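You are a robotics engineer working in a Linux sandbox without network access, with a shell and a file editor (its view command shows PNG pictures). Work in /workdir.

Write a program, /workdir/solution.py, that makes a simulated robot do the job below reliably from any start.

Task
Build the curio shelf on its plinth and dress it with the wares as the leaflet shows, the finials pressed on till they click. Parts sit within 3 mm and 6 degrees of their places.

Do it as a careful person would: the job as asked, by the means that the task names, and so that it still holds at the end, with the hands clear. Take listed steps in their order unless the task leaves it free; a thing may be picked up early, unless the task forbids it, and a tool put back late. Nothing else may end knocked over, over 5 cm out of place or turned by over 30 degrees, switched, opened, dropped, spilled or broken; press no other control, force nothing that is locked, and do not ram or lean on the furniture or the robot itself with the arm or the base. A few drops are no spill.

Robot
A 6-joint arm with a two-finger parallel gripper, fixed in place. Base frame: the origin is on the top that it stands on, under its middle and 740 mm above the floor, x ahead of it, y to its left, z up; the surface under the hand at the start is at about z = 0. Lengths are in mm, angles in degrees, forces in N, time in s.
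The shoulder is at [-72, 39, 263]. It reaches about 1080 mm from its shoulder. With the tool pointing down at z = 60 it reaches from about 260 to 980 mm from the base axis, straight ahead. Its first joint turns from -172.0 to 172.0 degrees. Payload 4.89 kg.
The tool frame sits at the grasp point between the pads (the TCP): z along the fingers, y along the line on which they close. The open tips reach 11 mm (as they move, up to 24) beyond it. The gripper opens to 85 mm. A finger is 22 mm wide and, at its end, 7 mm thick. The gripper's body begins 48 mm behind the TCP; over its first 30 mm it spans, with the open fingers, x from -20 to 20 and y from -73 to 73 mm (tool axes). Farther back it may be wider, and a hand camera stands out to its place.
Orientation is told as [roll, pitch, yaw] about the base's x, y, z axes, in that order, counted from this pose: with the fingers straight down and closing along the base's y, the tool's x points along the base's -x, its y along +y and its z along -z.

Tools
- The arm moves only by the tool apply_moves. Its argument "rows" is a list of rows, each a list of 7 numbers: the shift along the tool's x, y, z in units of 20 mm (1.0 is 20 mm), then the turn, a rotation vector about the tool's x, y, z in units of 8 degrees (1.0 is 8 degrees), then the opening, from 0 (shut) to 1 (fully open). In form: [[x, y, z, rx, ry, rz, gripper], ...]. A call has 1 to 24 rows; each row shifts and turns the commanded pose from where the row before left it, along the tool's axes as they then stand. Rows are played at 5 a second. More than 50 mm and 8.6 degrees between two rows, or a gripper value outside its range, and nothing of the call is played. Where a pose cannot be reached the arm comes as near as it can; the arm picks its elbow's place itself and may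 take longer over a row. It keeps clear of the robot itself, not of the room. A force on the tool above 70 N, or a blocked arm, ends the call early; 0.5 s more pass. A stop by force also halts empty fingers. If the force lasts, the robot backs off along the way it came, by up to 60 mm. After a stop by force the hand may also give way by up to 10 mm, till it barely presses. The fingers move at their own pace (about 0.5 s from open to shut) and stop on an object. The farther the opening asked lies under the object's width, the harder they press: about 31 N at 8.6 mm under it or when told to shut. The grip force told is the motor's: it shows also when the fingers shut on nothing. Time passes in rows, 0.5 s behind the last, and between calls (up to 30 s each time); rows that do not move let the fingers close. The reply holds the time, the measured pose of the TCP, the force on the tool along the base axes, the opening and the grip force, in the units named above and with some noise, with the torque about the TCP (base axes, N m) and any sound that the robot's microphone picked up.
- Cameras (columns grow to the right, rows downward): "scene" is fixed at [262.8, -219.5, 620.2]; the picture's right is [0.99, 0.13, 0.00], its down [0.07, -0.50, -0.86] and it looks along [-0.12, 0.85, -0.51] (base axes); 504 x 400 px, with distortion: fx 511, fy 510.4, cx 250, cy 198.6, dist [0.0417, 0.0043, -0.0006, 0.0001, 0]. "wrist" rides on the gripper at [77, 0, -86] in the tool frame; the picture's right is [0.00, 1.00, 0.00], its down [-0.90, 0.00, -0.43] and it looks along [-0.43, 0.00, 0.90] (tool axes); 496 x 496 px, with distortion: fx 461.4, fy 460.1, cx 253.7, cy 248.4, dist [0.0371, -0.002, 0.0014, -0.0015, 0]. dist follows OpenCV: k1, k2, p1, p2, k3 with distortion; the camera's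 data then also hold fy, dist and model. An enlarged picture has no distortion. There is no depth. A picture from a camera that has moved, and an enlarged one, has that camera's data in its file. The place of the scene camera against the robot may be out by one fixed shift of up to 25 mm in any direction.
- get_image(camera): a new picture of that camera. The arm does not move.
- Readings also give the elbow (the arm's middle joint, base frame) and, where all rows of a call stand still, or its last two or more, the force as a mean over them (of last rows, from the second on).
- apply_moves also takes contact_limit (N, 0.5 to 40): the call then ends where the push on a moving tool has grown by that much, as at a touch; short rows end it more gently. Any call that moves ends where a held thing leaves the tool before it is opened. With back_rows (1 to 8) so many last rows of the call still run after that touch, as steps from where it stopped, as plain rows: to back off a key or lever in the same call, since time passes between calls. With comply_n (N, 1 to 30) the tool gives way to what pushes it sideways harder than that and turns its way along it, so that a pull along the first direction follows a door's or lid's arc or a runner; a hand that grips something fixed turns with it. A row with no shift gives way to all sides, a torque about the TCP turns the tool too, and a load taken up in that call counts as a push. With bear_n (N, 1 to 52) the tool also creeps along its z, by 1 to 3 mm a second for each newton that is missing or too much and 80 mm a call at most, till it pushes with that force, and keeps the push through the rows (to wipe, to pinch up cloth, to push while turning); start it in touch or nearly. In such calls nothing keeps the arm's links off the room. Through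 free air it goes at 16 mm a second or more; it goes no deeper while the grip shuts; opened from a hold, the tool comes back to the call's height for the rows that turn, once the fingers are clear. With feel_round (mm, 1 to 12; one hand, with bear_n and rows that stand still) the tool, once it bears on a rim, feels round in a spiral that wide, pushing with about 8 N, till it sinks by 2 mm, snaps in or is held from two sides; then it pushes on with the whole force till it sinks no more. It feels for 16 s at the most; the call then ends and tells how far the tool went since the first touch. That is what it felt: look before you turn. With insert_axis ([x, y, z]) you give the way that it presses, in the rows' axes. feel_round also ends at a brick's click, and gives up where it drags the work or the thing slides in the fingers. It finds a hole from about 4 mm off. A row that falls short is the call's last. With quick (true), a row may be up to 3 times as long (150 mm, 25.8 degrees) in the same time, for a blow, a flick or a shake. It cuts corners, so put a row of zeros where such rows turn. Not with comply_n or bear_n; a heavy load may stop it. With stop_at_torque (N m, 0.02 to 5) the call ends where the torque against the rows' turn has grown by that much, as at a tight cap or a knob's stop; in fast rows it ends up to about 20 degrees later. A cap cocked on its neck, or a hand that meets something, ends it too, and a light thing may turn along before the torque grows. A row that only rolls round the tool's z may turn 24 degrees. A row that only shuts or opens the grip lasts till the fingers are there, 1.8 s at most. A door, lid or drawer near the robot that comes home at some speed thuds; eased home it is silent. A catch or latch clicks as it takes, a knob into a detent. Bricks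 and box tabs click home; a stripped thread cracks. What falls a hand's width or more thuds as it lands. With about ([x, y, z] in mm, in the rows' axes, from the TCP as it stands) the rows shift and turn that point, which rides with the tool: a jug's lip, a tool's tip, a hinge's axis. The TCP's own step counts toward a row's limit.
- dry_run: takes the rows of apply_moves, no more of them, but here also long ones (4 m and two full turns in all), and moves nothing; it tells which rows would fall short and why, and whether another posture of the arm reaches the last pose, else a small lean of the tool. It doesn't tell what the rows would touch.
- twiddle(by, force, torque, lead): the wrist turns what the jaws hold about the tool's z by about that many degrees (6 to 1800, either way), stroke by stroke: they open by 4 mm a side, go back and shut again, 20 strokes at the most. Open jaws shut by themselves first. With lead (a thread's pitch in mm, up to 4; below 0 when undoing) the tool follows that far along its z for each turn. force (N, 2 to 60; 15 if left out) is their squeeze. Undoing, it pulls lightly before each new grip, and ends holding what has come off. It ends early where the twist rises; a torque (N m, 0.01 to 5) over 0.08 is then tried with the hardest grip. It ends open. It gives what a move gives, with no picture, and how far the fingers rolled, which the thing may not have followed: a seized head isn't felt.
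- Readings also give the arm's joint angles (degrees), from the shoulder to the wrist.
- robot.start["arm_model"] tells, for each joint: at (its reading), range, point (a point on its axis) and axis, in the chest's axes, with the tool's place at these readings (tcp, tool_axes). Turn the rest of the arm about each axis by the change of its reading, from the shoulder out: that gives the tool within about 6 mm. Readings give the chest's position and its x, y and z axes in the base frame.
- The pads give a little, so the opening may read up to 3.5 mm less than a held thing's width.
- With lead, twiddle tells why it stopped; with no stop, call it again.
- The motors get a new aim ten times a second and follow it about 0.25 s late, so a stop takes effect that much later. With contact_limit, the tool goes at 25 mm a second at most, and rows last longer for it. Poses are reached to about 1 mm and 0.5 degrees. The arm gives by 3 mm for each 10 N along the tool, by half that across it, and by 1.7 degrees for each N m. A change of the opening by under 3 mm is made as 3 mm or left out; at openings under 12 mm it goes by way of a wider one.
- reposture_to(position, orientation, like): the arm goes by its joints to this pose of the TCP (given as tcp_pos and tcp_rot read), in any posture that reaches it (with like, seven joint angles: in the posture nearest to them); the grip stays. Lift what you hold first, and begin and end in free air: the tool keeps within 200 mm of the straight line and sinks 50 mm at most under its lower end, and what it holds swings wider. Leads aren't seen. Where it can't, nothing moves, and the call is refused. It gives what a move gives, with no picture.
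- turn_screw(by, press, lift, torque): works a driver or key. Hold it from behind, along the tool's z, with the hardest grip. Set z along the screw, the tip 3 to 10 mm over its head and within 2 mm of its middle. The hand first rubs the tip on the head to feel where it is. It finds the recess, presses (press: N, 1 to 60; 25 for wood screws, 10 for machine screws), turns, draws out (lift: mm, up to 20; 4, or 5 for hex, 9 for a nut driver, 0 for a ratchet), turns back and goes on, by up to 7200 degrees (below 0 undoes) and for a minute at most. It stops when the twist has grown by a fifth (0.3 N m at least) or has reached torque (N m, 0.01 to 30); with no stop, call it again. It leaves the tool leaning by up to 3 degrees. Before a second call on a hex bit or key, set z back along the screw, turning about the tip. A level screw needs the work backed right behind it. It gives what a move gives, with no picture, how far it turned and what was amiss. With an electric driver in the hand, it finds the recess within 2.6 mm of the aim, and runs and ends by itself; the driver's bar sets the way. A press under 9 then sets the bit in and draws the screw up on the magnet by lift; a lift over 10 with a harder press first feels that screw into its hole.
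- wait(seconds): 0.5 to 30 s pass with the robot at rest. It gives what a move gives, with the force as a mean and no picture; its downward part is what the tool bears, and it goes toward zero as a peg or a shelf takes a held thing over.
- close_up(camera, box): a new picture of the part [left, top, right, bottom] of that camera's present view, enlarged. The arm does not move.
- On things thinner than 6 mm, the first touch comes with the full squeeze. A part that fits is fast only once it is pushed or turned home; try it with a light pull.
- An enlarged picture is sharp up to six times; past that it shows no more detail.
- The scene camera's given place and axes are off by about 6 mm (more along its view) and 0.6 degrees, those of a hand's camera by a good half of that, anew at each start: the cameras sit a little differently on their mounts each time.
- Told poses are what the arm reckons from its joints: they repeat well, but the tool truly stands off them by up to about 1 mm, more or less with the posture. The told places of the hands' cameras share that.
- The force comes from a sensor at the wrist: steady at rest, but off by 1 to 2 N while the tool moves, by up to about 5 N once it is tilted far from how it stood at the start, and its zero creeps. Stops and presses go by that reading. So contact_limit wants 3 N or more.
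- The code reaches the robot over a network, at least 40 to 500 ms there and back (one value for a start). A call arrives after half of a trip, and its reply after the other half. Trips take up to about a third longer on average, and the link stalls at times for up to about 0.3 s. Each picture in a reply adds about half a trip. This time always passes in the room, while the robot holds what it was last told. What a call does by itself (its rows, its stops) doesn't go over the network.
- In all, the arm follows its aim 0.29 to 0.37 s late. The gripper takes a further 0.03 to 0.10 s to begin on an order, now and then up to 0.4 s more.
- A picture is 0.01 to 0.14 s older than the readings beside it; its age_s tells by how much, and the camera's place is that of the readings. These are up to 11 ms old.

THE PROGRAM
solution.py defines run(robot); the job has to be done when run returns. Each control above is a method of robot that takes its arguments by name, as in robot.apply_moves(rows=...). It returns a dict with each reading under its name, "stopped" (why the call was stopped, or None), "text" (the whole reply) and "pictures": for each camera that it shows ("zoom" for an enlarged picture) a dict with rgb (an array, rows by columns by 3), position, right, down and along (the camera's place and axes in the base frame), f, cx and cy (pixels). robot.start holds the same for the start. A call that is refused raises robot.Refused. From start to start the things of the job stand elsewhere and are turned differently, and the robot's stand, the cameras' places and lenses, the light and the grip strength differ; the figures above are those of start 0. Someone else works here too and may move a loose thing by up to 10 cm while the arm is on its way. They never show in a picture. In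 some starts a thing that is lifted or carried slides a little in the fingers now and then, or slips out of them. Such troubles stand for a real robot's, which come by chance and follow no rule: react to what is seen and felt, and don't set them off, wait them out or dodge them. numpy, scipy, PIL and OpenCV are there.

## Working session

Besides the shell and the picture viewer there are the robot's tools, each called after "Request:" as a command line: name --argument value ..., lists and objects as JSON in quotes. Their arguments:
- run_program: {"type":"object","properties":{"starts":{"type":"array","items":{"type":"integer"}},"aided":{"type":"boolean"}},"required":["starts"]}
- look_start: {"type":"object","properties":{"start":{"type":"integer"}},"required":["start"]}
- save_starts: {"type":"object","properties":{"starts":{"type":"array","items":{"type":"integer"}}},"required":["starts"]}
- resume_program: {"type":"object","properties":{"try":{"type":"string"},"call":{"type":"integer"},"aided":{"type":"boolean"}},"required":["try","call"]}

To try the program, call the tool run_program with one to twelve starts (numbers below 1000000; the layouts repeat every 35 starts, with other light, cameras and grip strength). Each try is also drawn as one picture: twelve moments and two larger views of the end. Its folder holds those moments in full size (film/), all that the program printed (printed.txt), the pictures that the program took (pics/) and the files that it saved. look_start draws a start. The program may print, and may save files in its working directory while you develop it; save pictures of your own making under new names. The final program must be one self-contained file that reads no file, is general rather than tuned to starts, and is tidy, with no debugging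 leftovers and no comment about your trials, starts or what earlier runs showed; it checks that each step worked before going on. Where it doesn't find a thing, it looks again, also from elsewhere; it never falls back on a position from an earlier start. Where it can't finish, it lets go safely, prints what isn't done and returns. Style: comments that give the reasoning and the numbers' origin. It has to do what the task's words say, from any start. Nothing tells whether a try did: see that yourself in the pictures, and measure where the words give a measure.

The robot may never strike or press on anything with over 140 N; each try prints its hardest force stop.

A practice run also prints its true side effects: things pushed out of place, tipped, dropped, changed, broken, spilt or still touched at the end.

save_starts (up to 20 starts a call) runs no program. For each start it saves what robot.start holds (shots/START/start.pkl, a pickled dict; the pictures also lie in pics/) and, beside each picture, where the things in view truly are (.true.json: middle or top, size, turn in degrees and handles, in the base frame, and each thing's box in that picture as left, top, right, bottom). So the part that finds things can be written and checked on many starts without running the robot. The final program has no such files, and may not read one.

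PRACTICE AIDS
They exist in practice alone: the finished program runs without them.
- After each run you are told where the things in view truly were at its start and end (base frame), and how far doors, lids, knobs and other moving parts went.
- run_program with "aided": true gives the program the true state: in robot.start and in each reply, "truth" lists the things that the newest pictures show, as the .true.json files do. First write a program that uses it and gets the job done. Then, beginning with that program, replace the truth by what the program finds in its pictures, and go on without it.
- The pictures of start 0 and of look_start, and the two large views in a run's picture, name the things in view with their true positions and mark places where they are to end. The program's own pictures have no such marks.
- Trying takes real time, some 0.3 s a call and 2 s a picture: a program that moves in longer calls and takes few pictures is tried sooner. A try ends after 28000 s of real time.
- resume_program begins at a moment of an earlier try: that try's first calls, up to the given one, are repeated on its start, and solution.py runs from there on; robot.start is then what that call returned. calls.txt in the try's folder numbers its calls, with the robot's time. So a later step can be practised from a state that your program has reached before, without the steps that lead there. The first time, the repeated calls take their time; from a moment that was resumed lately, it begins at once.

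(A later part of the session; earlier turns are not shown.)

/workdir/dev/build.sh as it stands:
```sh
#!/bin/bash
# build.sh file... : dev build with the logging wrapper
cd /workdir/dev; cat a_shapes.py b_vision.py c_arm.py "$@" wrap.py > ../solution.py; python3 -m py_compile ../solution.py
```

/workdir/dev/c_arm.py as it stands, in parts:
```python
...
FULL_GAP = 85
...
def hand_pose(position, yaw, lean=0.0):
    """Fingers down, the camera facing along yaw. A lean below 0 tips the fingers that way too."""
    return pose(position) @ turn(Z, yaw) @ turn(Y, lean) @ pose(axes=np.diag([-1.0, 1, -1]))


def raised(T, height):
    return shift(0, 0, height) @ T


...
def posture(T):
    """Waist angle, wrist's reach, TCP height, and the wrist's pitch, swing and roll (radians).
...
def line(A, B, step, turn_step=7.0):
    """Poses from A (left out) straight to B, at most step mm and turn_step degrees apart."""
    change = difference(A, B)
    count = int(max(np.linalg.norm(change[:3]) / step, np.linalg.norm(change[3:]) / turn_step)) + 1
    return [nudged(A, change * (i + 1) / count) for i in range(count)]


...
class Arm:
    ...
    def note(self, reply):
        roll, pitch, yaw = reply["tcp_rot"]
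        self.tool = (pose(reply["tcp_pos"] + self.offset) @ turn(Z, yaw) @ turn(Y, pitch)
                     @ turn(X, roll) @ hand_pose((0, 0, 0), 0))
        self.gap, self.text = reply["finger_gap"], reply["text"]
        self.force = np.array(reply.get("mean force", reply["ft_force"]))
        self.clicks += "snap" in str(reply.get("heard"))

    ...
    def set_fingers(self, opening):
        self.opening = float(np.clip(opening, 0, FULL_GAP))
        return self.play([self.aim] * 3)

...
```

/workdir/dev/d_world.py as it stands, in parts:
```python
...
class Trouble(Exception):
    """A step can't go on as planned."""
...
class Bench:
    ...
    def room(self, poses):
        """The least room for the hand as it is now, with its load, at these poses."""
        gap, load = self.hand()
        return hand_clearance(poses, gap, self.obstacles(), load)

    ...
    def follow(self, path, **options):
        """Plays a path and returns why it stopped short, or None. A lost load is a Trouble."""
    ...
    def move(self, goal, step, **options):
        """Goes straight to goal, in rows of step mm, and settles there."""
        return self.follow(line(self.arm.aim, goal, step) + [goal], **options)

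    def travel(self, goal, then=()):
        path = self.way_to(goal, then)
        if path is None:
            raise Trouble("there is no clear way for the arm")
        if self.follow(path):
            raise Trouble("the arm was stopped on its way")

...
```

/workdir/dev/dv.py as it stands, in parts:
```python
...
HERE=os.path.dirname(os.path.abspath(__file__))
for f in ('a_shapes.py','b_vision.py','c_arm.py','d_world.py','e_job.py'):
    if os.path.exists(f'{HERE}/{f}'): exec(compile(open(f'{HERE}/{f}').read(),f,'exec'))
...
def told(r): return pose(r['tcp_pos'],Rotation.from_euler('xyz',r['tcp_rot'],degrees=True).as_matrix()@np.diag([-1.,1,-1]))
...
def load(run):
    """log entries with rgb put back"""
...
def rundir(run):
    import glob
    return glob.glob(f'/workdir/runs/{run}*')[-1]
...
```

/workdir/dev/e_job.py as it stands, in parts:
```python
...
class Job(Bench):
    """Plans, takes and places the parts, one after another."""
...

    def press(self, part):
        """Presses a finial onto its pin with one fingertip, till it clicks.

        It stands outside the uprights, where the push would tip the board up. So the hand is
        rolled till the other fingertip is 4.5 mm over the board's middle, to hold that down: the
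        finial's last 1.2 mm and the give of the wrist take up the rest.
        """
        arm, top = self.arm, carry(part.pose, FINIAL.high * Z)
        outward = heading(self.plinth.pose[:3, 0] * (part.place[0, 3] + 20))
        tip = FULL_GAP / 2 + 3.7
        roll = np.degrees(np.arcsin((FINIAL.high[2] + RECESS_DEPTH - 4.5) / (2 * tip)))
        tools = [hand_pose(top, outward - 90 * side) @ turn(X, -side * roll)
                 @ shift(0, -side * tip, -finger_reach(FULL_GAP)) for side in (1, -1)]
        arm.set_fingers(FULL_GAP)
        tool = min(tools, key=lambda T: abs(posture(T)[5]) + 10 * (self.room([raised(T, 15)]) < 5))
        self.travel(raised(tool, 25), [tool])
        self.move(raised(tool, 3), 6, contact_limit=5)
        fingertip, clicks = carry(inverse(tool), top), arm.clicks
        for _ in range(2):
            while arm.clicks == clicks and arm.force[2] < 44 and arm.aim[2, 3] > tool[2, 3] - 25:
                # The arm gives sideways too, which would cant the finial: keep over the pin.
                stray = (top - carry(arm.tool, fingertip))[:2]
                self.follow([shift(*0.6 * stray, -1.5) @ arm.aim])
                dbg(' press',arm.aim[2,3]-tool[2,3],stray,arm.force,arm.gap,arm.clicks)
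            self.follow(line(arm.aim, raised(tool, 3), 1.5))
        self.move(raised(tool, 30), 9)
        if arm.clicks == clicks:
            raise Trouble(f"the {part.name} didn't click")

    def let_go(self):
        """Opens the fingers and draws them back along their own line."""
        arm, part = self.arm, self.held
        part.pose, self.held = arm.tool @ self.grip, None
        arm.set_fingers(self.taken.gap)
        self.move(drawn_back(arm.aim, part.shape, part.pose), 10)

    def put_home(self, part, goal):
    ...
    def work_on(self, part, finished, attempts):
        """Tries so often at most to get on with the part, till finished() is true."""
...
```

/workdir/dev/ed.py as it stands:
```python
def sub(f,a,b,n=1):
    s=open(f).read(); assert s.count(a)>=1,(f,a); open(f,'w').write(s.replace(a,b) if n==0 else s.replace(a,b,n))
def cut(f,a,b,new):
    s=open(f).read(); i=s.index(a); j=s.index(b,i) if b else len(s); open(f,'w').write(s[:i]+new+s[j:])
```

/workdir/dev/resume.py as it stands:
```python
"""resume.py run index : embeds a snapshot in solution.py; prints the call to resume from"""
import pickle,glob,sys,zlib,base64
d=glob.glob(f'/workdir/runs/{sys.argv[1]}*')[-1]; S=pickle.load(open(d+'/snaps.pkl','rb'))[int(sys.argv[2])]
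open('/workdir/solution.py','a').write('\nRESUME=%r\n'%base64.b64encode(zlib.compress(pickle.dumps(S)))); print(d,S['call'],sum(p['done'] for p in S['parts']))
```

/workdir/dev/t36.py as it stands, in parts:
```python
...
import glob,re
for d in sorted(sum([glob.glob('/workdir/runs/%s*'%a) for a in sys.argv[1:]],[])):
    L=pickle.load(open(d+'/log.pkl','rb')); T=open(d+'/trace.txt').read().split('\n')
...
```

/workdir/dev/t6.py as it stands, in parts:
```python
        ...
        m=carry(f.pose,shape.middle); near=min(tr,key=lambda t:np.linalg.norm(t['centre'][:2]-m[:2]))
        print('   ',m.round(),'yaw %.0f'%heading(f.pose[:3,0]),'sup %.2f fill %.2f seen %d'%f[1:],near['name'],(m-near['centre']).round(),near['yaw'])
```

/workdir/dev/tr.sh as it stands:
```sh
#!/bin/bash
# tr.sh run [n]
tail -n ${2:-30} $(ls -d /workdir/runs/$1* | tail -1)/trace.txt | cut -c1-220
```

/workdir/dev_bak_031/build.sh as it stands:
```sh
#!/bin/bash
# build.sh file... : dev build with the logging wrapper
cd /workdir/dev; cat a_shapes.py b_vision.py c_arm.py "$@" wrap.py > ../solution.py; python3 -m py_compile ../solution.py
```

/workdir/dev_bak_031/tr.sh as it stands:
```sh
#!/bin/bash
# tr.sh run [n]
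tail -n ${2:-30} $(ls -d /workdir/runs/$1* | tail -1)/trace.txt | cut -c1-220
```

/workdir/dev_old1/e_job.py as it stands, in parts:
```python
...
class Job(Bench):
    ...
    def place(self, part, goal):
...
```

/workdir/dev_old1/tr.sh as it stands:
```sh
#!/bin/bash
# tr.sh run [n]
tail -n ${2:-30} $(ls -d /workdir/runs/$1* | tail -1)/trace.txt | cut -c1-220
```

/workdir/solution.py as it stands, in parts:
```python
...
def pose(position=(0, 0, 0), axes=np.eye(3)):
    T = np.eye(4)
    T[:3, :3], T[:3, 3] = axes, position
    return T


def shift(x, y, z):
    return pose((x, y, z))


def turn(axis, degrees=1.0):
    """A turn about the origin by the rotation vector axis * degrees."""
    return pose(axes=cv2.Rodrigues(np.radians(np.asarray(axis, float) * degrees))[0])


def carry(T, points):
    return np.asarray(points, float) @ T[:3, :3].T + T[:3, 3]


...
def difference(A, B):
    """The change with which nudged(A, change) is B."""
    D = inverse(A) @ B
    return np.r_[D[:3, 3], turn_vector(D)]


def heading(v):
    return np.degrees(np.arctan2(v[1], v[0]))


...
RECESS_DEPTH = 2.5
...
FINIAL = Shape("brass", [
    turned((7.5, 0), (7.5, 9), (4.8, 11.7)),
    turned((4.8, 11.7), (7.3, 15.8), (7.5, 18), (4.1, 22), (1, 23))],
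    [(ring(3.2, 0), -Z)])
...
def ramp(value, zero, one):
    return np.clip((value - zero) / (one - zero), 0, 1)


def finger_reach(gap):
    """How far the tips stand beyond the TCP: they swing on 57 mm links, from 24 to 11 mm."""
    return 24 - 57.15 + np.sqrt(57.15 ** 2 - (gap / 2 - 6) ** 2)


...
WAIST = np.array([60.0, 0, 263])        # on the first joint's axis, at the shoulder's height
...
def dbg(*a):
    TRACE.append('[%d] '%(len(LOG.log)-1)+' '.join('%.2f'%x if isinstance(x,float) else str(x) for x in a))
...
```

```bash
cd /workdir/dev; python3 t36.py 033; grep -n "press" ../runs/033_start12/trace.txt | sed -n '12,42p' | cut -c1-120; grep -A22 "== slide" ../runs/033_start6/trace.txt | cut -c1-120
```

```text
033_start11  left finial put_home  click n 9 F 20 F1~19 tip out -0.4 side 0.3 down 1.5 other down 3.4 Fout 2.1 Fside -0.8
033_start11  right finial put_home  click n 8 F 14 F1~14 tip out 0.1 side -0.3 down 1.5 other down 3.4 Fout 1.1 Fside -1.1
033_start12  left finial put_home  click n 16 F 41 F1~36 tip out -0.5 side -0.0 down 3.0 other down 5.5 Fout -0.3 Fside -0.8
033_start12  right finial put_home  NO    n 19 F 40 F1~26 tip out -0.0 side -0.2 down 2.4 other down 6.6 Fout 0.0 Fside -0.4
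033_start12  right finial put_home  NO    n 19 F 41 F1~30 tip out -0.3 side -0.0 down 1.5 other down 5.6 Fout -0.6 Fside -0.8
033_start12  right finial put_home  NO    n 19 F 42 F1~29 tip out 0.2 side -0.1 down 2.2 other down 6.0 Fout -2.0 Fside -0.3
033_start12  right finial put_home  NO    n 19 F 43 F1~27 tip out -0.2 side -0.0 down 1.0 other down 4.9 Fout -0.7 Fside -0.8
033_start12  right finial put_home  NO    n 19 F 43 F1~28 tip out 0.1 side 0.0 down 1.7 other down 5.6 Fout -0.9 Fside -2.2
033_start12  right finial put_home  NO    n 20 F 42 F1~28 tip out 1.4 side 0.2 down 2.8 other down 6.6 Fout -1.0 Fside -0.2
033_start12  right finial put_home  click n 9 F 16 F1~13 tip out 0.7 side 0.7 down 1.8 other down 4.0 Fout 1.8 Fside 0.5
033_start15  left finial put_home  click n 11 F 28 F1~28 tip out -0.1 side 0.0 down 1.5 other down 4.0 Fout -0.0 Fside 1.8
033_start15  right finial put_home  click n 9 F 15 F1~15 tip out 0.4 side 0.6 down 2.6 other down 4.8 Fout 0.3 Fside -1.3
033_start8  left finial put_home  click n 10 F 24 F1~22 tip out 0.5 side 0.4 down 1.4 other down 3.6 Fout 2.6 Fside 0.5
033_start8  right finial put_home  NO    n 20 F 43 F1~30 tip out 0.4 side -0.5 down 1.4 other down 5.5 Fout -1.9 Fside -0.8
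033_start8  right finial put_home  NO    n 19 F 43 F1~28 tip out 0.1 side -0.6 down 0.9 other down 5.0 Fout -0.6 Fside -1.0
033_start8  right finial put_home  NO    n 20 F 43 F1~29 tip out -0.3 side 0.6 down 2.1 other down 6.0 Fout -1.6 Fside -1.0
033_start8  right finial put_home  NO    n 20 F 45 F1~31 tip out -0.8 side 0.8 down 1.1 other down 5.2 Fout -1.9 Fside -0.5
033_start8  right finial put_home  click n 12 F 20 F1~18 tip out 0.3 side 1.2 down 2.5 other down 5.5 Fout 0.9 Fside -1.4
033_start9  left finial put_home  click n 9 F 21 F1~19 tip out -0.2 side -0.3 down 1.9 other down 3.3 Fout 1.4 Fside 0.5
033_start9  right finial put_home  NO    n 20 F 43 F1~29 tip out -0.5 side 0.7 down 1.0 other down 4.9 Fout -1.4 Fside -1.4
033_start9  right finial put_home  NO    n 20 F 45 F1~31 tip out -0.8 side 0.5 down 1.4 other down 5.5 Fout -1.4 Fside -0.5
033_start9  right finial put_home  NO    n 20 F 43 F1~29 tip out 0.1 side 0.1 down 1.6 other down 5.7 Fout -0.9 Fside -0.7
033_start9  right finial put_home  NO    n 19 F 42 F1~28 tip out 0.6 side 0.9 down 0.4 other down 4.2 Fout -1.6 Fside -1.7
033_start9  right finial put_home  NO    n 19 F 41 F1~29 tip out 0.1 side -0.1 down 1.1 other down 5.0 Fout -0.6 Fside 0.3
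033_start9  right finial put_home  NO    n 19 F 41 F1~28 tip out 0.2 side 0.6 down 1.1 other down 4.9 Fout 0.2 Fside -0.1
033_start9  right finial put_home  NO    n 20 F 44 F1~31 tip out 0.5 side 0.2 down 1.1 other down 5.5 Fout -0.7 Fside -0.0
033_start9  right finial put_home  NO    n 19 F 42 F1~30 tip out 0.7 side 0.5 down -0.4 other down 3.7 Fout -1.7 Fside -0.1
033_start9  right finial put_home  click n 10 F 17 F1~16 tip out 0.7 side 1.2 down 1.4 other down 3.9 Fout 1.7 Fside -0.7
397:[583]  press -14.18 [ 0.13 -0.36] [ 0.1  0.5 29.9] 85.60 0
398:[584]  press -15.68 [0.03 0.15] [-0.5  0.5 31.8] 85.60 0
399:[585]  press -17.18 [-0.07  0.65] [-1.1  0.4 34.3] 85.60 0
400:[586]  press -18.68 [-0.17  0.45] [-0.7  0.4 38.9] 85.60 0
401:[587]  press -20.18 [-0.17  0.65] [ 0.8 -0.4 41.2] 85.60 1
451:[668]  press 1.50 [-0.11 -0.01] [-0.8 -0.9  0.5] 84.80 1
452:[669]  press 0.36 [-0.01 -0.11] [-0.5 -0.4  0.4] 85.20 1
453:[670]  press -1.14 [-0.01 -0.31] [-0.3 -0.7  3.6] 85.20 1
454:[671]  press -2.64 [-0.01  0.09] [-1.1 -0.2  5.8] 85.20 1
455:[672]  press -4.14 [-0.02  0.59] [-1.1 -0.8  8. ] 85.20 1
456:[673]  press -5.64 [-0.22 -0.21] [ 0.1 -0.3  9.6] 85.20 1
457:[674]  press -7.14 [0.18 0.49] [-0.7 -1.   9.8] 85.20 1
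458:[675]  press -8.64 [-0.33  0.98] [-0.2 -0.8 10.9] 85.20 1
459:[676]  press -10.14 [-0.13  0.08] [-1.2 -1.  14.3] 85.60 1
460:[677]  press -11.64 [-0.13  0.67] [-1.2 -1.2 16.6] 85.60 1
461:[678]  press -13.14 [-0.03  0.97] [-1.5 -1.1 18.2] 85.60 1
462:[679]  press -14.64 [-0.23  0.47] [-0.4 -1.7 21.7] 85.60 1
463:[680]  press -16.14 [ 0.17 -0.14] [ 0.4 -0.9 23.8] 85.60 1
464:[681]  press -17.64 [0.27 0.36] [-1.  -0.8 25.7] 85.60 1
465:[682]  press -19.14 [0.07 0.35] [-0.4 -0.9 29.6] 85.60 1
466:[683]  press -20.64 [ 0.07 -0.15] [-1.  -0.1 31.6] 85.60 1
467:[684]  press -22.14 [-0.13  0.25] [-0.2 -0.6 33.9] 85.60 1
468:[685]  press -23.64 [-0.13  0.05] [-0.4 -0.6 37.5] 86.00 1
469:[686]  press -25.14 [ 0.07 -0.06] [-0.4  0.  40. ] 86.00 1
470:[688]  press 1.30 [0.08 0.49] [-0.4 -1.   0.4] 84.80 1
471:[689]  press 0.16 [0.08 0.39] [ 0.3 -0.1  1.6] 85.20 1
472:[690]  press -1.34 [0.49 0.49] [ 0.3 -1.2  4. ] 85.20 1
473:[691]  press -2.84 [ 0.09 -0.31] [-0.1 -0.6  5.3] 85.20 1
474:[692]  press -4.34 [0.29 0.49] [-0.9 -0.9  7.7] 85.20 1
475:[693]  press -5.84 [-0.13  0.48] [ 0.  -0.7  8.8] 85.20 1
476:[694]  press -7.34 [ 0.39 -0.01] [-1.8 -0.9 10.2] 85.60 1
[80] == slide short board [ 556.02 -831.11   -0.23] [-37.59  13.68   0.  ] [-12.  88. -11.]
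[84]  refit short board [-0.01  1.05 -0.28 -0.01 -0.09  0.18] 0.98 0.97724545 534.75
[85]   slide 3 [ 0.46 -0.34  2.85] [0. 0. 0.]
[86]   slide 1.60 [ 0.06 -0.44  1.95] [ 0.5  0.1 -0.4]
[87]   slide 0.12 [-0.04 -0.04  0.25] [ 0.1 -0.1 -0.7]
[88]   slide -1.42 [-0.04 -0.14  0.05] [-0.2  1.2  2.4]
[89]   slide -2.34 [ 0.06 -0.14  0.05] [-0.5  2.   4.2]
[90]   slide -2.90 [ 0.06 -0.14  0.05] [-0.4  1.7  4.6]
[91]   slide -3.38 [-3.74  1.46  0.25] [ 1.6 -0.3  4.8]
[92]   slide -3.82 [-7.74  3.06  0.25] [ 2.9 -1.   5.4]
[93]   slide -4.14 [-12.34   4.36   0.35] [ 2.4 -1.2  4.7]
[94]   slide -4.60 [-17.14   5.96   0.35] [ 3.4 -1.1  6.3]
[95]   slide -4.74 [-22.24   7.56   0.15] [ 3.5 -1.1  5.8]
[96]   slide -4.98 [-26.84   9.36   0.25] [ 3.6 -2.   6.2]
[97]   slide -5.14 [-31.24  11.26  -0.05] [ 3.6 -1.   6.7]
[99] == left medium upright put_home [ 375.26 -302.77   18.04] [ 256.37 -694.31   21.73] [   0.   90. -140.] [ -0.  90. 
[102]  refit left medium upright [-0.93 -0.1  -0.35 -0.03  0.02 -0.07] 0.98 0.87133086 354.85
[105]  refit left medium upright [ 0.05  0.31  0.29 -0.05  0.06 -0.36] 0.98 0.89471185 315.16
[105]  at grip [-0.77  0.23  0.29 -0.12 -0.12 -0.35]
[106]  gap 58.00 58 [-0.18  0.68  1.33]
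[108]  held [ 0.2  -0.21  0.26 -0.06 -0.19  0.14] 0.94 0.933728 327.28
[112]  held [ 0.1   0.14  0.03  0.14 -0.    0.01] 0.92 0.8615336 327.04
[112]  shelf [ 0.03  0.2  -0.2   0.   -0.   -0.03] 0.98 1.0 380.80
```

```bash
cd /workdir/dev; ./tr.sh 033_start14 12; grep -n -B3 -A3 "isn't between" ../runs/033_start9/trace.txt | cut -c1-150
```

```text
[384]  refit white cup [ 0.08  0.14 -0.15  0.01  0.04  0.06] 0.51 0.49912354 247.90
[384] TROUBLE the white cup isn't between the fingers
[391] find white cup [  22. -409.] 0.88 close [  22.9  -408.94    0.21] -1.21 0.81 0.8396995 295.59
[391] == white cup put_home [  22.9  -408.94    0.21] [  97.66 -657.58   89.16] [-17. 107.  45.] [-16. 108.  47.]
[394]  refit white cup [ 0.43  0.5  -0.3  -0.01  0.01  0.05] 0.67 0.7394708 267.07
[397]  refit white cup [-0.11 -0.15 -0.15  0.04 -0.    0.12] 0.48 0.51004153 248.28
[397] TROUBLE the white cup isn't between the fingers
[404] find white cup [  22. -409.] 0.88 close [  23.11 -408.83    0.25] -2.84 0.76 0.8355977 291.22
[404] == white cup put_home [  23.11 -408.83    0.25] [  97.66 -657.58   89.16] [-16. 108.  47.] [-16. 108.  47.]
[407]  refit white cup [ 0.42  0.63 -0.32  0.01 -0.01  0.17] 0.69 0.73948246 267.08
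[410]  refit white cup [ 0.07 -0.15  0.04  0.02  0.06  0.11] 0.52 0.49960053 248.04
[410] TROUBLE the white cup isn't between the fingers
349-[545] == left finial put_aside [  76.37 -811.36    7.5 ] [ 125.99 -374.23    7.5 ] [-0. 90. 25.] [-0. 90. 54.]
350-[548]  refit left finial [ 0.25 -0.25  0.89  1.15  0.   -0.  ] 1.00 0.9998928 72.97
351-[551]  refit left finial [ 0.  0.  0. -0. -0.  0.] 0.00 0.0 76.23
352:[551] TROUBLE the left finial isn't between the fingers
353-[558] find left finial [  27. -747.] 1.00 close [  27.85 -746.27    7.44] -108.87 1.00 1.0 76.57
354-[558] == left finial put_aside [  27.85 -746.27    7.44] [ 125.99 -374.23    7.44] [ 0. 90. 12.] [ 0. 90. 45.]
355-[561]  refit left finial [ 0.    0.12 -0.18 -0.09 -0.   -0.  ] 1.00 1.0 73.01
```

```bash
cd /workdir/dev; python3 - <<'E'
from dv import *
L=pickle.load(open(rundir('033_start12')+'/log.pkl','rb'))
print(L[690][2]['text'][:600]); 
for i in list(range(666,688)): print(i,L[i][2]['ft_force'],L[i][2]['moment'],L[i][2]['tcp_rot'],L[i][2].get('heard'))
S=pickle.load(open(rundir('033_start12')+'/snaps.pkl','rb'))
print([(i,s['call'],sum(p['done'] for p in s['parts'])) for i,s in enumerate(S)])
for r in('033_start9','033_start8'):
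  S=pickle.load(open(rundir(r)+'/snaps.pkl','rb'))
  print([(i,s['call'],sum(p['done'] for p in s['parts'])) for i,s in enumerate(S)][13:])
E
```

```text
t: 964.9
tcp_pos: [252.7, -634.0, 215.7]
tcp_rot: [-13.4, -0.4, -4.8]
ft_force: [0.3, -1.2, 4.0]
moment: [-0.08, 0.06, -0.04]
finger_gap: 85.2
grasp_force: 1.2
joint angles: [-84.0, 24.3, 0.0, 100.2, 137.7, 92.2, -79.3]
elbow: [85.0, -172.9, 649.9]
joints allow a turn about the tool's z of: [250.0, -90.0]
chest position: [-0.0, -0.0, 263.1]
chest axes: [[1.0, 0.0, 0.0], [0.0, 1.0, -0.0001], [0.0, 0.0001, 1.0]]
666 [-0.8, -1.2, 0.3] [0.16, -0.1, -0.01] [-13.1, 0.2, -4.8] None
667 [-0.1, 0.5, 0.8] [-0.06, -0.01, 0.01] [-13.0, 0.2, -4.8] None
668 [-0.8, -0.9, 0.5] [0.13, -0.09, 0.01] [-13.0, 0.2, -4.8] None
669 [-0.5, -0.4, 0.4] [0.0, -0.05, 0.0] [-13.1, 0.2, -4.8] None
670 [-0.3, -0.7, 3.6] [0.02, -0.01, 0.0] [-13.4, 0.1, -4.8] None
671 [-1.1, -0.2, 5.8] [-0.15, -0.1, 0.02] [-13.6, 0.1, -4.8] None
672 [-1.1, -0.8, 8.0] [-0.2, -0.08, 0.01] [-13.8, 0.1, -4.8] None
673 [0.1, -0.3, 9.6] [-0.32, 0.02, -0.01] [-14.0, 0.1, -4.8] None
674 [-0.7, -1.0, 9.8] [-0.33, 0.02, -0.04] [-14.1, 0.1, -4.9] None
675 [-0.2, -0.8, 10.9] [-0.34, 0.02, -0.03] [-14.2, 0.1, -4.9] None
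676 [-1.2, -1.0, 14.3] [-0.41, -0.03, -0.03] [-14.5, 0.1, -4.9] None
677 [-1.2, -1.2, 16.6] [-0.45, 0.0, -0.03] [-14.6, 0.0, -4.9] None
678 [-1.5, -1.1, 18.2] [-0.54, 0.01, -0.02] [-14.7, 0.0, -4.9] None
679 [-0.4, -1.7, 21.7] [-0.59, -0.04, -0.02] [-15.0, -0.1, -4.9] None
680 [0.4, -0.9, 23.8] [-0.61, 0.09, -0.05] [-15.1, -0.1, -4.9] None
681 [-1.0, -0.8, 25.7] [-0.61, 0.11, -0.04] [-15.2, -0.1, -4.9] None
682 [-0.4, -0.9, 29.6] [-0.66, 0.07, -0.03] [-15.4, -0.1, -4.9] None
683 [-1.0, -0.1, 31.6] [-0.65, 0.18, -0.06] [-15.4, -0.1, -4.9] None
684 [-0.2, -0.6, 33.9] [-0.61, 0.13, -0.05] [-15.5, -0.1, -4.9] None
685 [-0.4, -0.6, 37.5] [-0.59, 0.1, -0.04] [-15.6, -0.2, -4.9] None
686 [-0.4, 0.0, 40.0] [-0.63, 0.1, -0.05] [-15.7, -0.2, -4.9] None
687 [-0.7, -0.7, 0.3] [0.11, -0.09, -0.03] [-13.0, -0.3, -4.8] None
[(0, 71, 0), (1, 93, 0), (2, 127, 1), (3, 157, 2), (4, 188, 3), (5, 216, 4), (6, 245, 5), (7, 284, 6), (8, 320, 7), (9, 350, 8), (10, 383, 9), (11, 419, 10), (12, 452, 11), (13, 481, 12), (14, 516, 13), (15, 536, 13), (16, 590, 14), (17, 610, 14), (18, 630, 14), (19, 709, 14), (20, 783, 14), (21, 860, 14), (22, 904, 15), (23, 932, 16), (24, 966, 17)]
[(13, 490, 12), (14, 503, 12), (15, 542, 13), (16, 552, 13), (17, 574, 13), (18, 593, 13), (19, 640, 14), (20, 655, 14), (21, 678, 14), (22, 697, 14), (23, 775, 14), (24, 851, 14), (25, 926, 14), (26, 1003, 14), (27, 1049, 15), (28, 1077, 16), (29, 1110, 17)]
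[(13, 504, 13), (14, 524, 13), (15, 543, 13), (16, 591, 14), (17, 611, 14), (18, 690, 14), (19, 767, 14), (20, 815, 15), (21, 845, 16), (22, 878, 17)]
```

```bash
cd /workdir/dev; python3 - <<'E'
from ed import *
sub('c_arm.py','''        self.clicks +=''','''        self.moment = np.array(reply["moment"])
        self.clicks +=''')
cut('e_job.py','    def press(self','    def let_go','''    def press(self, part):
        """Presses a finial onto its pin with one fingertip, till it clicks.

        It stands outside the uprights, where the push would tip the boards up. So the hand is
        rolled till the other fingertip bears on the top board's middle, to hold that down. By the
        shelf's levers that takes up to 37 in 100 of the whole push; it is given 42.
        """
        arm, top = self.arm, carry(part.pose, FINIAL.high * Z)
        outward = heading(self.plinth.pose[:3, 0] * (part.place[0, 3] + 20))
        tip, axis = FULL_GAP / 2 + 3.7, carry(turn(Z, outward), Y)
        roll = np.degrees(np.arcsin((FINIAL.high[2] + RECESS_DEPTH - 3) / (2 * tip)))
        tools = [hand_pose(top, outward - 90 * side) @ turn(X, -side * roll)
                 @ shift(0, -side * tip, -finger_reach(FULL_GAP)) for side in (1, -1)]
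        arm.set_fingers(FULL_GAP)
        tool = min(tools, key=lambda T: abs(posture(T)[5]) + 10 * (self.room([raised(T, 15)]) < 5))
        self.travel(raised(tool, 25), [tool])
        self.move(raised(tool, 3), 6, contact_limit=5)
        fingertip, clicks = carry(inverse(tool), top), arm.clicks
        rest = arm.force[2], arm.moment @ axis
        for _ in range(45):
            push = arm.force[2] - rest[0]
            on_finial = push / 2 - 500 * (arm.moment @ axis - rest[1]) / tip
            if arm.clicks > clicks or push > 52:
                break
            # The wrist gives so much that a tenth of a degree passes on about a newton.
            excess = on_finial - 0.58 * push
            rocked = pose(top) @ turn(axis, np.clip(-0.1 * excess, -0.5, 0.5)) @ pose(-top)
            # The arm gives sideways too, which would cant the finial: keep over the pin.
            stray = (top - carry(arm.tool, fingertip))[:2]
            self.follow([shift(*0.6 * stray, -1.5 * ramp(excess, 4, 1)) @ rocked @ arm.aim])
            dbg(' press',arm.aim[2,3]-tool[2,3],stray,'push',push,'on',on_finial,'roll',difference(tool,arm.tool)[3],'tip',(top - carry(arm.tool, fingertip))[2],arm.clicks)
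        self.follow(line(arm.aim, raised(tool, 3), 1.5) + line(raised(tool, 3), raised(tool, 30), 9))
        if arm.clicks == clicks:
            raise Trouble(f"the {part.name} didn't click")

''')
E
./build.sh d_world.py e_job.py; python3 resume.py 033_start12 18; cat >> ../solution.py <<'E'
ATTEMPTS=1
def _b(s): s.work_on(s.parts[14],lambda:s.parts[14].done,1)
Job.build=_b
E
```

```text
/workdir/runs/033_start12 630 14
```

Request:
resume_program --try "033_start12" --call 630 --aided true

```text
start 12: the program ran to its end; ended at 975 s after 68 calls; force stops 0; side effects: none; picture: runs/034_start12/film.png
truly, at the start (base frame, mm): shelf plinth middle [255.0, -613.0, 11.0], turned -96.0 degrees; medium upright middle [404.0, -309.0, 48.0], turned -78.0 degrees; medium upright middle [418.0, -371.0, 48.0], turned -78.0 degrees; tallest upright middle [391.0, -246.0, 73.0], turned -78.0 degrees; short upright middle [424.0, -403.0, 38.0], turned -78.0 degrees; tall upright middle [398.0, -277.0, 63.0], turned -78.0 degrees; short upright middle [411.0, -340.0, 38.0], turned -78.0 degrees; long shelf board middle [270.0, -823.0, 5.0], turned -172.0 degrees; short shelf board middle [511.0, -862.0, 5.0], turned 7.0 degrees; top shelf board middle [379.0, -593.0, 9.0], turned -102.0 degrees; show cup middle [125.0, -490.0, 14.0], turned -29.0 degrees; show cup middle [119.0, -577.0, 14.0], turned -109.0 degrees; show cup middle [191.0, -411.0, 14.0], turned -99.0 degrees; bud vase middle [239.0, -330.0, 40.0], turned 2.0 degrees; show teapot middle [100.0, -679.0, 25.0], turned -32.0 degrees; show teapot lid middle [69.0, -774.0, 14.0], turned -27.0 degrees
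truly, at the end (base frame, mm): shelf plinth middle [255.0, -613.0, 11.0], turned -96.0 degrees; medium upright middle [254.0, -613.0, 52.0], turned -96.0 degrees; tallest upright middle [243.0, -733.0, 77.0], turned -96.0 degrees; short upright middle [250.0, -666.0, 162.0], turned -95.0 degrees; short upright middle [252.0, -638.0, 112.0], turned -96.0 degrees; long shelf board middle [259.0, -566.0, 87.0], turned -96.0 degrees; short shelf board middle [248.0, -687.0, 137.0], turned -96.0 degrees; top shelf board middle [256.0, -594.0, 191.0], turned -95.0 degrees; show cup middle [259.0, -569.0, 103.0], turned 54.0 degrees; show cup middle [247.0, -700.0, 153.0], turned 69.0 degrees; bud vase middle [248.0, -676.0, 59.0], turned 11.0 degrees; show teapot middle [100.0, -679.0, 25.0], turned -32.0 degrees; show teapot lid middle [69.0, -774.0, 14.0], turned -27.0 degrees; brass finial middle [249.0, -684.0, 205.0], turned -49.0 degrees; curio shelf leaflet middle [586.0, -555.0, 135.0], turned -89.0 degrees
Trying again: the right finial didn't click.
calls 69 real 57 cpu 10
```

```bash
cd /workdir/dev; ./tr.sh 034 50
```

```text
[10]  at grip [-0.02 -0.03 -0.88  0.04 -0.14 -0.32]
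[11]  gap 14.80 15 [-0.01 -0.15 -0.05]
[13]  held [-0.1   0.22  0.06  0.07 -0.13  0.02] 0.96 0.9402077 36.39
[17]  held [ 0.02  0.06 -0.01  0.03 -0.04  0.  ] 0.92 0.99929166 34.91
[17]  shelf [ 0.09 -0.6   0.22  0.01 -0.    0.07] 0.96 0.9960803 459.76
[17]  bearer [ 0.11 -0.    0.1  -0.   -0.    0.07] 0.96 0.9974227 418.76
[17]  miss [-0.08  0.21 15.95 -0.2  -0.16  0.  ]
[19]  held [ 0.02  0.04  0.01  0.03 -0.03  0.  ] 0.92 0.99654645 34.90
[19]  shelf [-0.09  0.04 -0.08 -0.   -0.   -0.01] 0.96 0.99996054 403.96
[19]  bearer [-0.02  0.01  0.02  0.   -0.   -0.01] 0.98 0.9976495 371.79
[19]  miss [ 0.06  0.62 -0.08  0.27 -0.02 -0.  ]
[25]   feel 5.10 [ 1.52 -0.2  -4.9 ] [-0.99  0.09  0.73]
[26]   feel 4.00 [ 0.99 -0.21 -3.94] [-0.93  0.38  0.16]
[27]   feel 2.80 [ 0.41 -0.12 -2.88] [-0.6   0.41 -0.21]
[28]   feel 1.70 [-0.72  0.41 -2.17] [-0.72 -0.24  0.1 ]
[29]   feel 1.30 [-0.88  0.41 -1.81] [ 0.38  0.12 -1.66]
[30]   feel 1.20 [-1.01  0.4  -1.75] [ 0.83  0.12 -2.75]
[30]  down 1.20 [-1.01  0.4  -1.75  0.15  0.09  0.02] [ 0.14 -0.33  2.85] 10
[33]  shelf [ 0.74  0.26  0.04 -0.01  0.01  0.02] 0.94 0.95442855 571.96
[33]  bearer [ 0.05 -0.08  0.15  0.   -0.01  0.14] 0.96 0.99869984 430.55
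[33]  placed [ 0.48  0.04  0.07 -0.04  0.09 -0.  ] 1.00 1.0 63.12
[38]  press 1.52 [ 0.08 -0.  ] push 0.00 on 0.00 roll 0.01 tip -1.70 0
[39]  press 0.28 [0.08 0.2 ] push -0.20 on -0.82 roll 0.01 tip -0.50 0
[40]  press -1.27 [-0.12 -0.1 ] push 1.20 on 1.78 roll 0.11 tip -0.28 0
[41]  press -2.30 [-0.32 -0.1 ] push 2.80 on 3.95 roll 0.71 tip -0.27 0
[42]  press -3.70 [-0.34  0.38] push 2.70 on 3.01 roll 0.81 tip 0.24 0
[43]  press -4.61 [ 0.38 -0.01] push 5.60 on 5.86 roll 1.31 tip 0.43 0
[44]  press -5.85 [0.39 0.47] push 5.90 on 5.23 roll 1.81 tip 0.91 0
[45]  press -6.33 [-0.22 -0.35] push 7.10 on 7.78 roll 1.81 tip 0.91 0
[46]  press -6.67 [-0.22 -0.45] push 7.20 on 8.16 roll 2.21 tip 0.68 0
[47]  press -7.23 [0.07 0.23] push 8.80 on 8.53 roll 2.51 tip 0.44 0
[48]  press -8.79 [0.06 0.01] push 9.00 on 5.87 roll 2.41 tip 0.72 0
[49]  press -10.26 [-0.05  0.62] push 13.60 on 7.56 roll 2.51 tip 1.14 0
[50]  press -11.69 [-0.04  0.41] push 14.70 on 7.70 roll 2.71 tip 1.07 0
[51]  press -13.17 [-0.34  0.  ] push 17.10 on 9.69 roll 2.71 tip 1.17 0
[52]  press -14.63 [-0.14  0.3 ] push 19.30 on 10.65 roll 2.91 tip 1.21 0
[53]  press -16.16 [-0.05 -0.41] push 20.20 on 12.13 roll 2.91 tip 1.11 0
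[54]  press -17.58 [0.15 0.59] push 25.10 on 13.59 roll 3.11 tip 1.14 0
[55]  press -19.15 [0.24 0.27] push 25.70 on 15.95 roll 3.61 tip 1.33 0
[56]  press -19.74 [0.23 0.54] push 27.10 on 19.11 roll 3.91 tip 1.18 0
[57]  press -20.94 [0.05 0.02] push 30.10 on 19.39 roll 3.91 tip 1.28 0
[58]  press -22.38 [0.25 0.12] push 32.00 on 19.91 roll 3.91 tip 1.28 0
[59]  press -23.95 [0.25 0.22] push 34.00 on 20.60 roll 4.01 tip 1.30 0
[60]  press -25.51 [-0.06  0.12] push 38.20 on 22.88 roll 4.11 tip 1.21 0
[61]  press -26.77 [0.08 0.22] push 40.30 on 20.54 roll 4.11 tip 1.31 0
[62]  press -28.20 [-0.26  0.11] push 41.70 on 23.34 roll 4.21 tip 1.33 0
[63]  press -29.52 [-0.03  0.11] push 46.00 on 24.54 roll 4.21 tip 1.33 0
[64]  press -30.86 [-0.23 -0.29] push 47.70 on 25.86 roll 4.11 tip 1.51 0
[65]  press -32.44 [-0.16  0.81] push 49.00 on 29.32 roll 4.21 tip 1.33 0
[67] TROUBLE the right finial didn't click
```

```bash
cd /workdir/dev; cat > t42.py <<'E'
from dv import *
import glob,re
for d in sorted(sum([glob.glob('/workdir/runs/%s*'%a) for a in sys.argv[1:]],[])):
    L=pickle.load(open(d+'/log.pkl','rb')); T=open(d+'/trace.txt').read().split('\n')
    for i,l in enumerate(T):
        if '==' in l: name=l.split('==')[1].split('[')[0]
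        if ' down ' in l: down=l
        if ' placed ' in l and 'finial' in name:
            c=int(l[1:l.index(']')]); tr=L[c][2].get('truth') or []
            fins=[t for t in tr if 'finial' in t['name']]; top=[t for t in tr if 'top shelf' in t['name']]
            j=i+1
            while j<len(T) and ' press ' in T[j]: j+=1
            ok=not(j<len(T) and 'TROUBLE' in T[j])
            if not fins or not top: print('none'); continue
            tool=told(L[c][2]) if 'tcp_pos' in L[c][2] else told(L[c-1][2])
            f=min(fins,key=lambda t:np.linalg.norm(np.array(t['centre'])-tool[:3,3])); B=pose(top[0]['centre'])@turn(Z,top[0]['yaw'])
            print(os.path.basename(d)[:12],name[:6],'OK' if ok else 'no',carry(inverse(B),f['centre']),'yaw %.0f'%((f['yaw']-top[0]['yaw'])%360),'boardz',top[0]['centre'][2],'down',down.split()[2],{k:v for k,v in f.items() if k not in('name','centre','yaw','box','size','handles')})
E
python3 t42.py 032 033
```

```text
none
none
none
none
none
none
none
none
032_start14  left  OK [88.95  0.63 14.  ] yaw 27 boardz 191.0 down 2.04 {'tilt': 0, 'foot_top_z': [193.0, 216.0]}
none
none
none
none
none
none
none
none
none
none
none
none
none
none
none
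none
none
none
none
none
none
none
none
none
none
none
033_start9  left  OK [-265.32  -55.92 -183.  ] yaw 189 boardz 191.0 down 0.89 {'tilt': 90, 'foot_top_z': [0.0, 15.0]}
none
none
none
033_start9  right no [-90.25  -0.68  14.  ] yaw 255 boardz 191.0 down 0.54 {'tilt': 0, 'foot_top_z': [193.0, 216.0]}
033_start9  right OK [-89.26   1.05  14.  ] yaw 275 boardz 191.0 down 0.64 {'tilt': 0, 'foot_top_z': [193.0, 216.0]}
```

```bash
cd /workdir/dev; grep -n -A3 "placed" ../runs/033_start12/trace.txt | sed -n '57,62p' | cut -c1-140; grep -l "press" ../runs/0[012]*/trace.txt 2>/dev/null | head; cat > x7.py <<'E'

def _press(s,part):
    arm,top=s.arm,carry(part.pose,FINIAL.high*Z)
    arm.set_fingers(0)
    tool=hand_pose(top,heading(top-WAIST))@shift(0,3.7,-finger_reach(0))
    s.travel(raised(tool,15),[tool]); s.move(raised(tool,2),4)
    tip=carry(inverse(tool),top); rest=arm.force
    for i in range(22):
        stray=(top-carry(arm.tool,tip))[:2]
        s.follow([shift(*0.5*stray,-0.8)@arm.aim])
        tr=[]
        if i%3==2:
            r=arm.robot.get_image(camera='scene'); tr=[(t['centre'],t.get('tilt'),t.get('foot_top_z')) for t in r['truth'] if 'top shelf' in t['name'] or 'long shelf' in t['name']]
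        dbg(' press',arm.force-rest,top-carry(arm.tool,tip),arm.clicks,tr)
        if arm.clicks or (top-carry(arm.tool,tip))[2]>3: break
    s.move(raised(tool,20),1.5)
Job.press=_press
def _b(s): s.work_on(s.parts[14],lambda:s.parts[14].done,1)
Job.build=_b
E
./build.sh d_world.py e_job.py; python3 resume.py 033_start12 18; cat x7.py >> ../solution.py
```

```text
328-[484]  refit top board [ 0.07 -0.04 -0.15  0.06 -0.08  0.02] 0.95 0.9681371 1144.16
329-[484]  refit left finial [ 0.02 -0.11  0.29  0.14  0.    0.  ] 0.95 1.0 75.77
330-[484]  refit right finial [-0.07  0.84  0.19 -1.25  0.    0.  ] 0.93 0.9264961 122.67
--
351:[516]  placed [-0.76 -0.16  0.12 -0.04  0.47  0.02] 0.98 1.0 712.75
352-[519]  refit left finial [-0.01 -0.07 -0.29 -0.22  0.   -0.  ] 0.99 0.9999892 75.70
../runs/027_start27/trace.txt
../runs/029_start27/trace.txt
/workdir/runs/033_start12 630 14
```

Request:
resume_program --try "033_start12" --call 630 --aided true

```text
start 12: the program ran to its end; ended at 956 s after 56 calls; force stops 0; side effects: none; picture: runs/035_start12/film.png
truly, at the start (base frame, mm): shelf plinth middle [255.0, -613.0, 11.0], turned -96.0 degrees; medium upright middle [404.0, -309.0, 48.0], turned -78.0 degrees; medium upright middle [418.0, -371.0, 48.0], turned -78.0 degrees; tallest upright middle [391.0, -246.0, 73.0], turned -78.0 degrees; short upright middle [424.0, -403.0, 38.0], turned -78.0 degrees; tall upright middle [398.0, -277.0, 63.0], turned -78.0 degrees; short upright middle [411.0, -340.0, 38.0], turned -78.0 degrees; long shelf board middle [270.0, -823.0, 5.0], turned -172.0 degrees; short shelf board middle [511.0, -862.0, 5.0], turned 7.0 degrees; top shelf board middle [379.0, -593.0, 9.0], turned -102.0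 degrees; show cup middle [125.0, -490.0, 14.0], turned -29.0 degrees; show cup middle [119.0, -577.0, 14.0], turned -109.0 degrees; show cup middle [191.0, -411.0, 14.0], turned -99.0 degrees; bud vase middle [239.0, -330.0, 40.0], turned 2.0 degrees; show teapot middle [100.0, -679.0, 25.0], turned -32.0 degrees; show teapot lid middle [69.0, -774.0, 14.0], turned -27.0 degrees
truly, at the end (base frame, mm): shelf plinth middle [255.0, -613.0, 11.0], turned -96.0 degrees; short upright middle [249.0, -663.0, 162.0], turned -96.0 degrees; short shelf board middle [248.0, -684.0, 137.0], turned -96.0 degrees; top shelf board middle [256.0, -591.0, 191.0], turned -96.0 degrees; show teapot middle [100.0, -679.0, 25.0], turned -32.0 degrees; show teapot lid middle [69.0, -774.0, 14.0], turned -27.0 degrees; brass finial middle [247.0, -681.0, 205.0], turned -52.0 degrees; curio shelf leaflet middle [586.0, -555.0, 135.0], turned -89.0 degrees
calls 57 real 42 cpu 9
```

```bash
cd /workdir/dev; ./tr.sh 035 24
```

```text
[19]  miss [-0.13 -0.85  0.39 -0.07  0.03 -0.  ]
[23]   feel 8.77 [ 3.62  0.4  -7.99] [ 0.06 -0.64 -0.68]
[25]   feel 6.37 [ 2.14 -0.16 -6.03] [ 0.02 -1.12 -0.97]
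[26]   feel 5.07 [ 1.63 -0.46 -4.83] [-0.26 -0.87 -0.4 ]
[29]   feel 1.47 [-0.24 -1.02 -1.72] [ 0.53 -0.97 -1.19]
[30]   feel 1.37 [-0.37 -1.03 -1.67] [ 1.49 -0.96 -3.02]
[30]  down 1.37 [-0.37 -1.03 -1.67 -0.11  0.03 -0.05] [-0.98  0.06  3.36] 10
[33]  shelf [ 0.52 -0.13  0.21  0.   -0.   -0.05] 0.97 0.946901 572.16
[33]  bearer [-0.07  0.02  0.07  0.   -0.   -0.03] 0.95 0.98916197 430.74
[33]  placed [ 0.36 -0.36  0.06 -0.01  0.09 -0.  ] 1.00 1.0 61.66
[38]  press [ 0.6 -0.1 -0.2] [-0.07  0.18 -1.78] 0 []
[39]  press [0.1 0.4 0.4] [ 0.23  0.18 -0.78] 0 []
[41]  press [0.7 0.9 2.5] [ 0.33  0.28 -0.48] 0 [([256.0, -592.0, 191.0], 0, [182.0, 200.0])]
[42]  press [-0.2 -0.3  3.2] [-0.33 -0.21 -0.29] 0 []
[43]  press [-0.2 -0.3  5.2] [-0.13 -0.01 -0.19] 0 []
[45]  press [0.  0.  6.3] [-0.14  0.43  0.01] 0 [([256.0, -592.0, 191.0], 0, [182.0, 201.0])]
[46]  press [ 1.  -0.6  7.9] [0.26 0.13 0.21] 0 []
[47]  press [ 0.1 -0.7  8.6] [-0.25  0.17  0.31] 0 []
[49]  press [ 0.6 -1.   8.6] [0.15 0.17 1.01] 0 [([256.0, -592.0, 193.0], 2, [180.0, 207.0])]
[50]  press [-0.7 -0.5  8.5] [-0.35  0.17  1.81] 0 []
[51]  press [-0.5 -0.1  9.4] [0.25 0.37 2.31] 0 []
[53]  press [-0.5 -0.1  9.4] [-0.21  0.38  2.5 ] 0 [([256.0, -592.0, 196.0], 5, [178.0, 215.0])]
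[54]  press [ 0.4 -1.2  9.8] [-0.07 -0.12  2.82] 0 []
[55]  press [ 0.3 -1.4 11.8] [-0.15  0.24  3.42] 0 []
```

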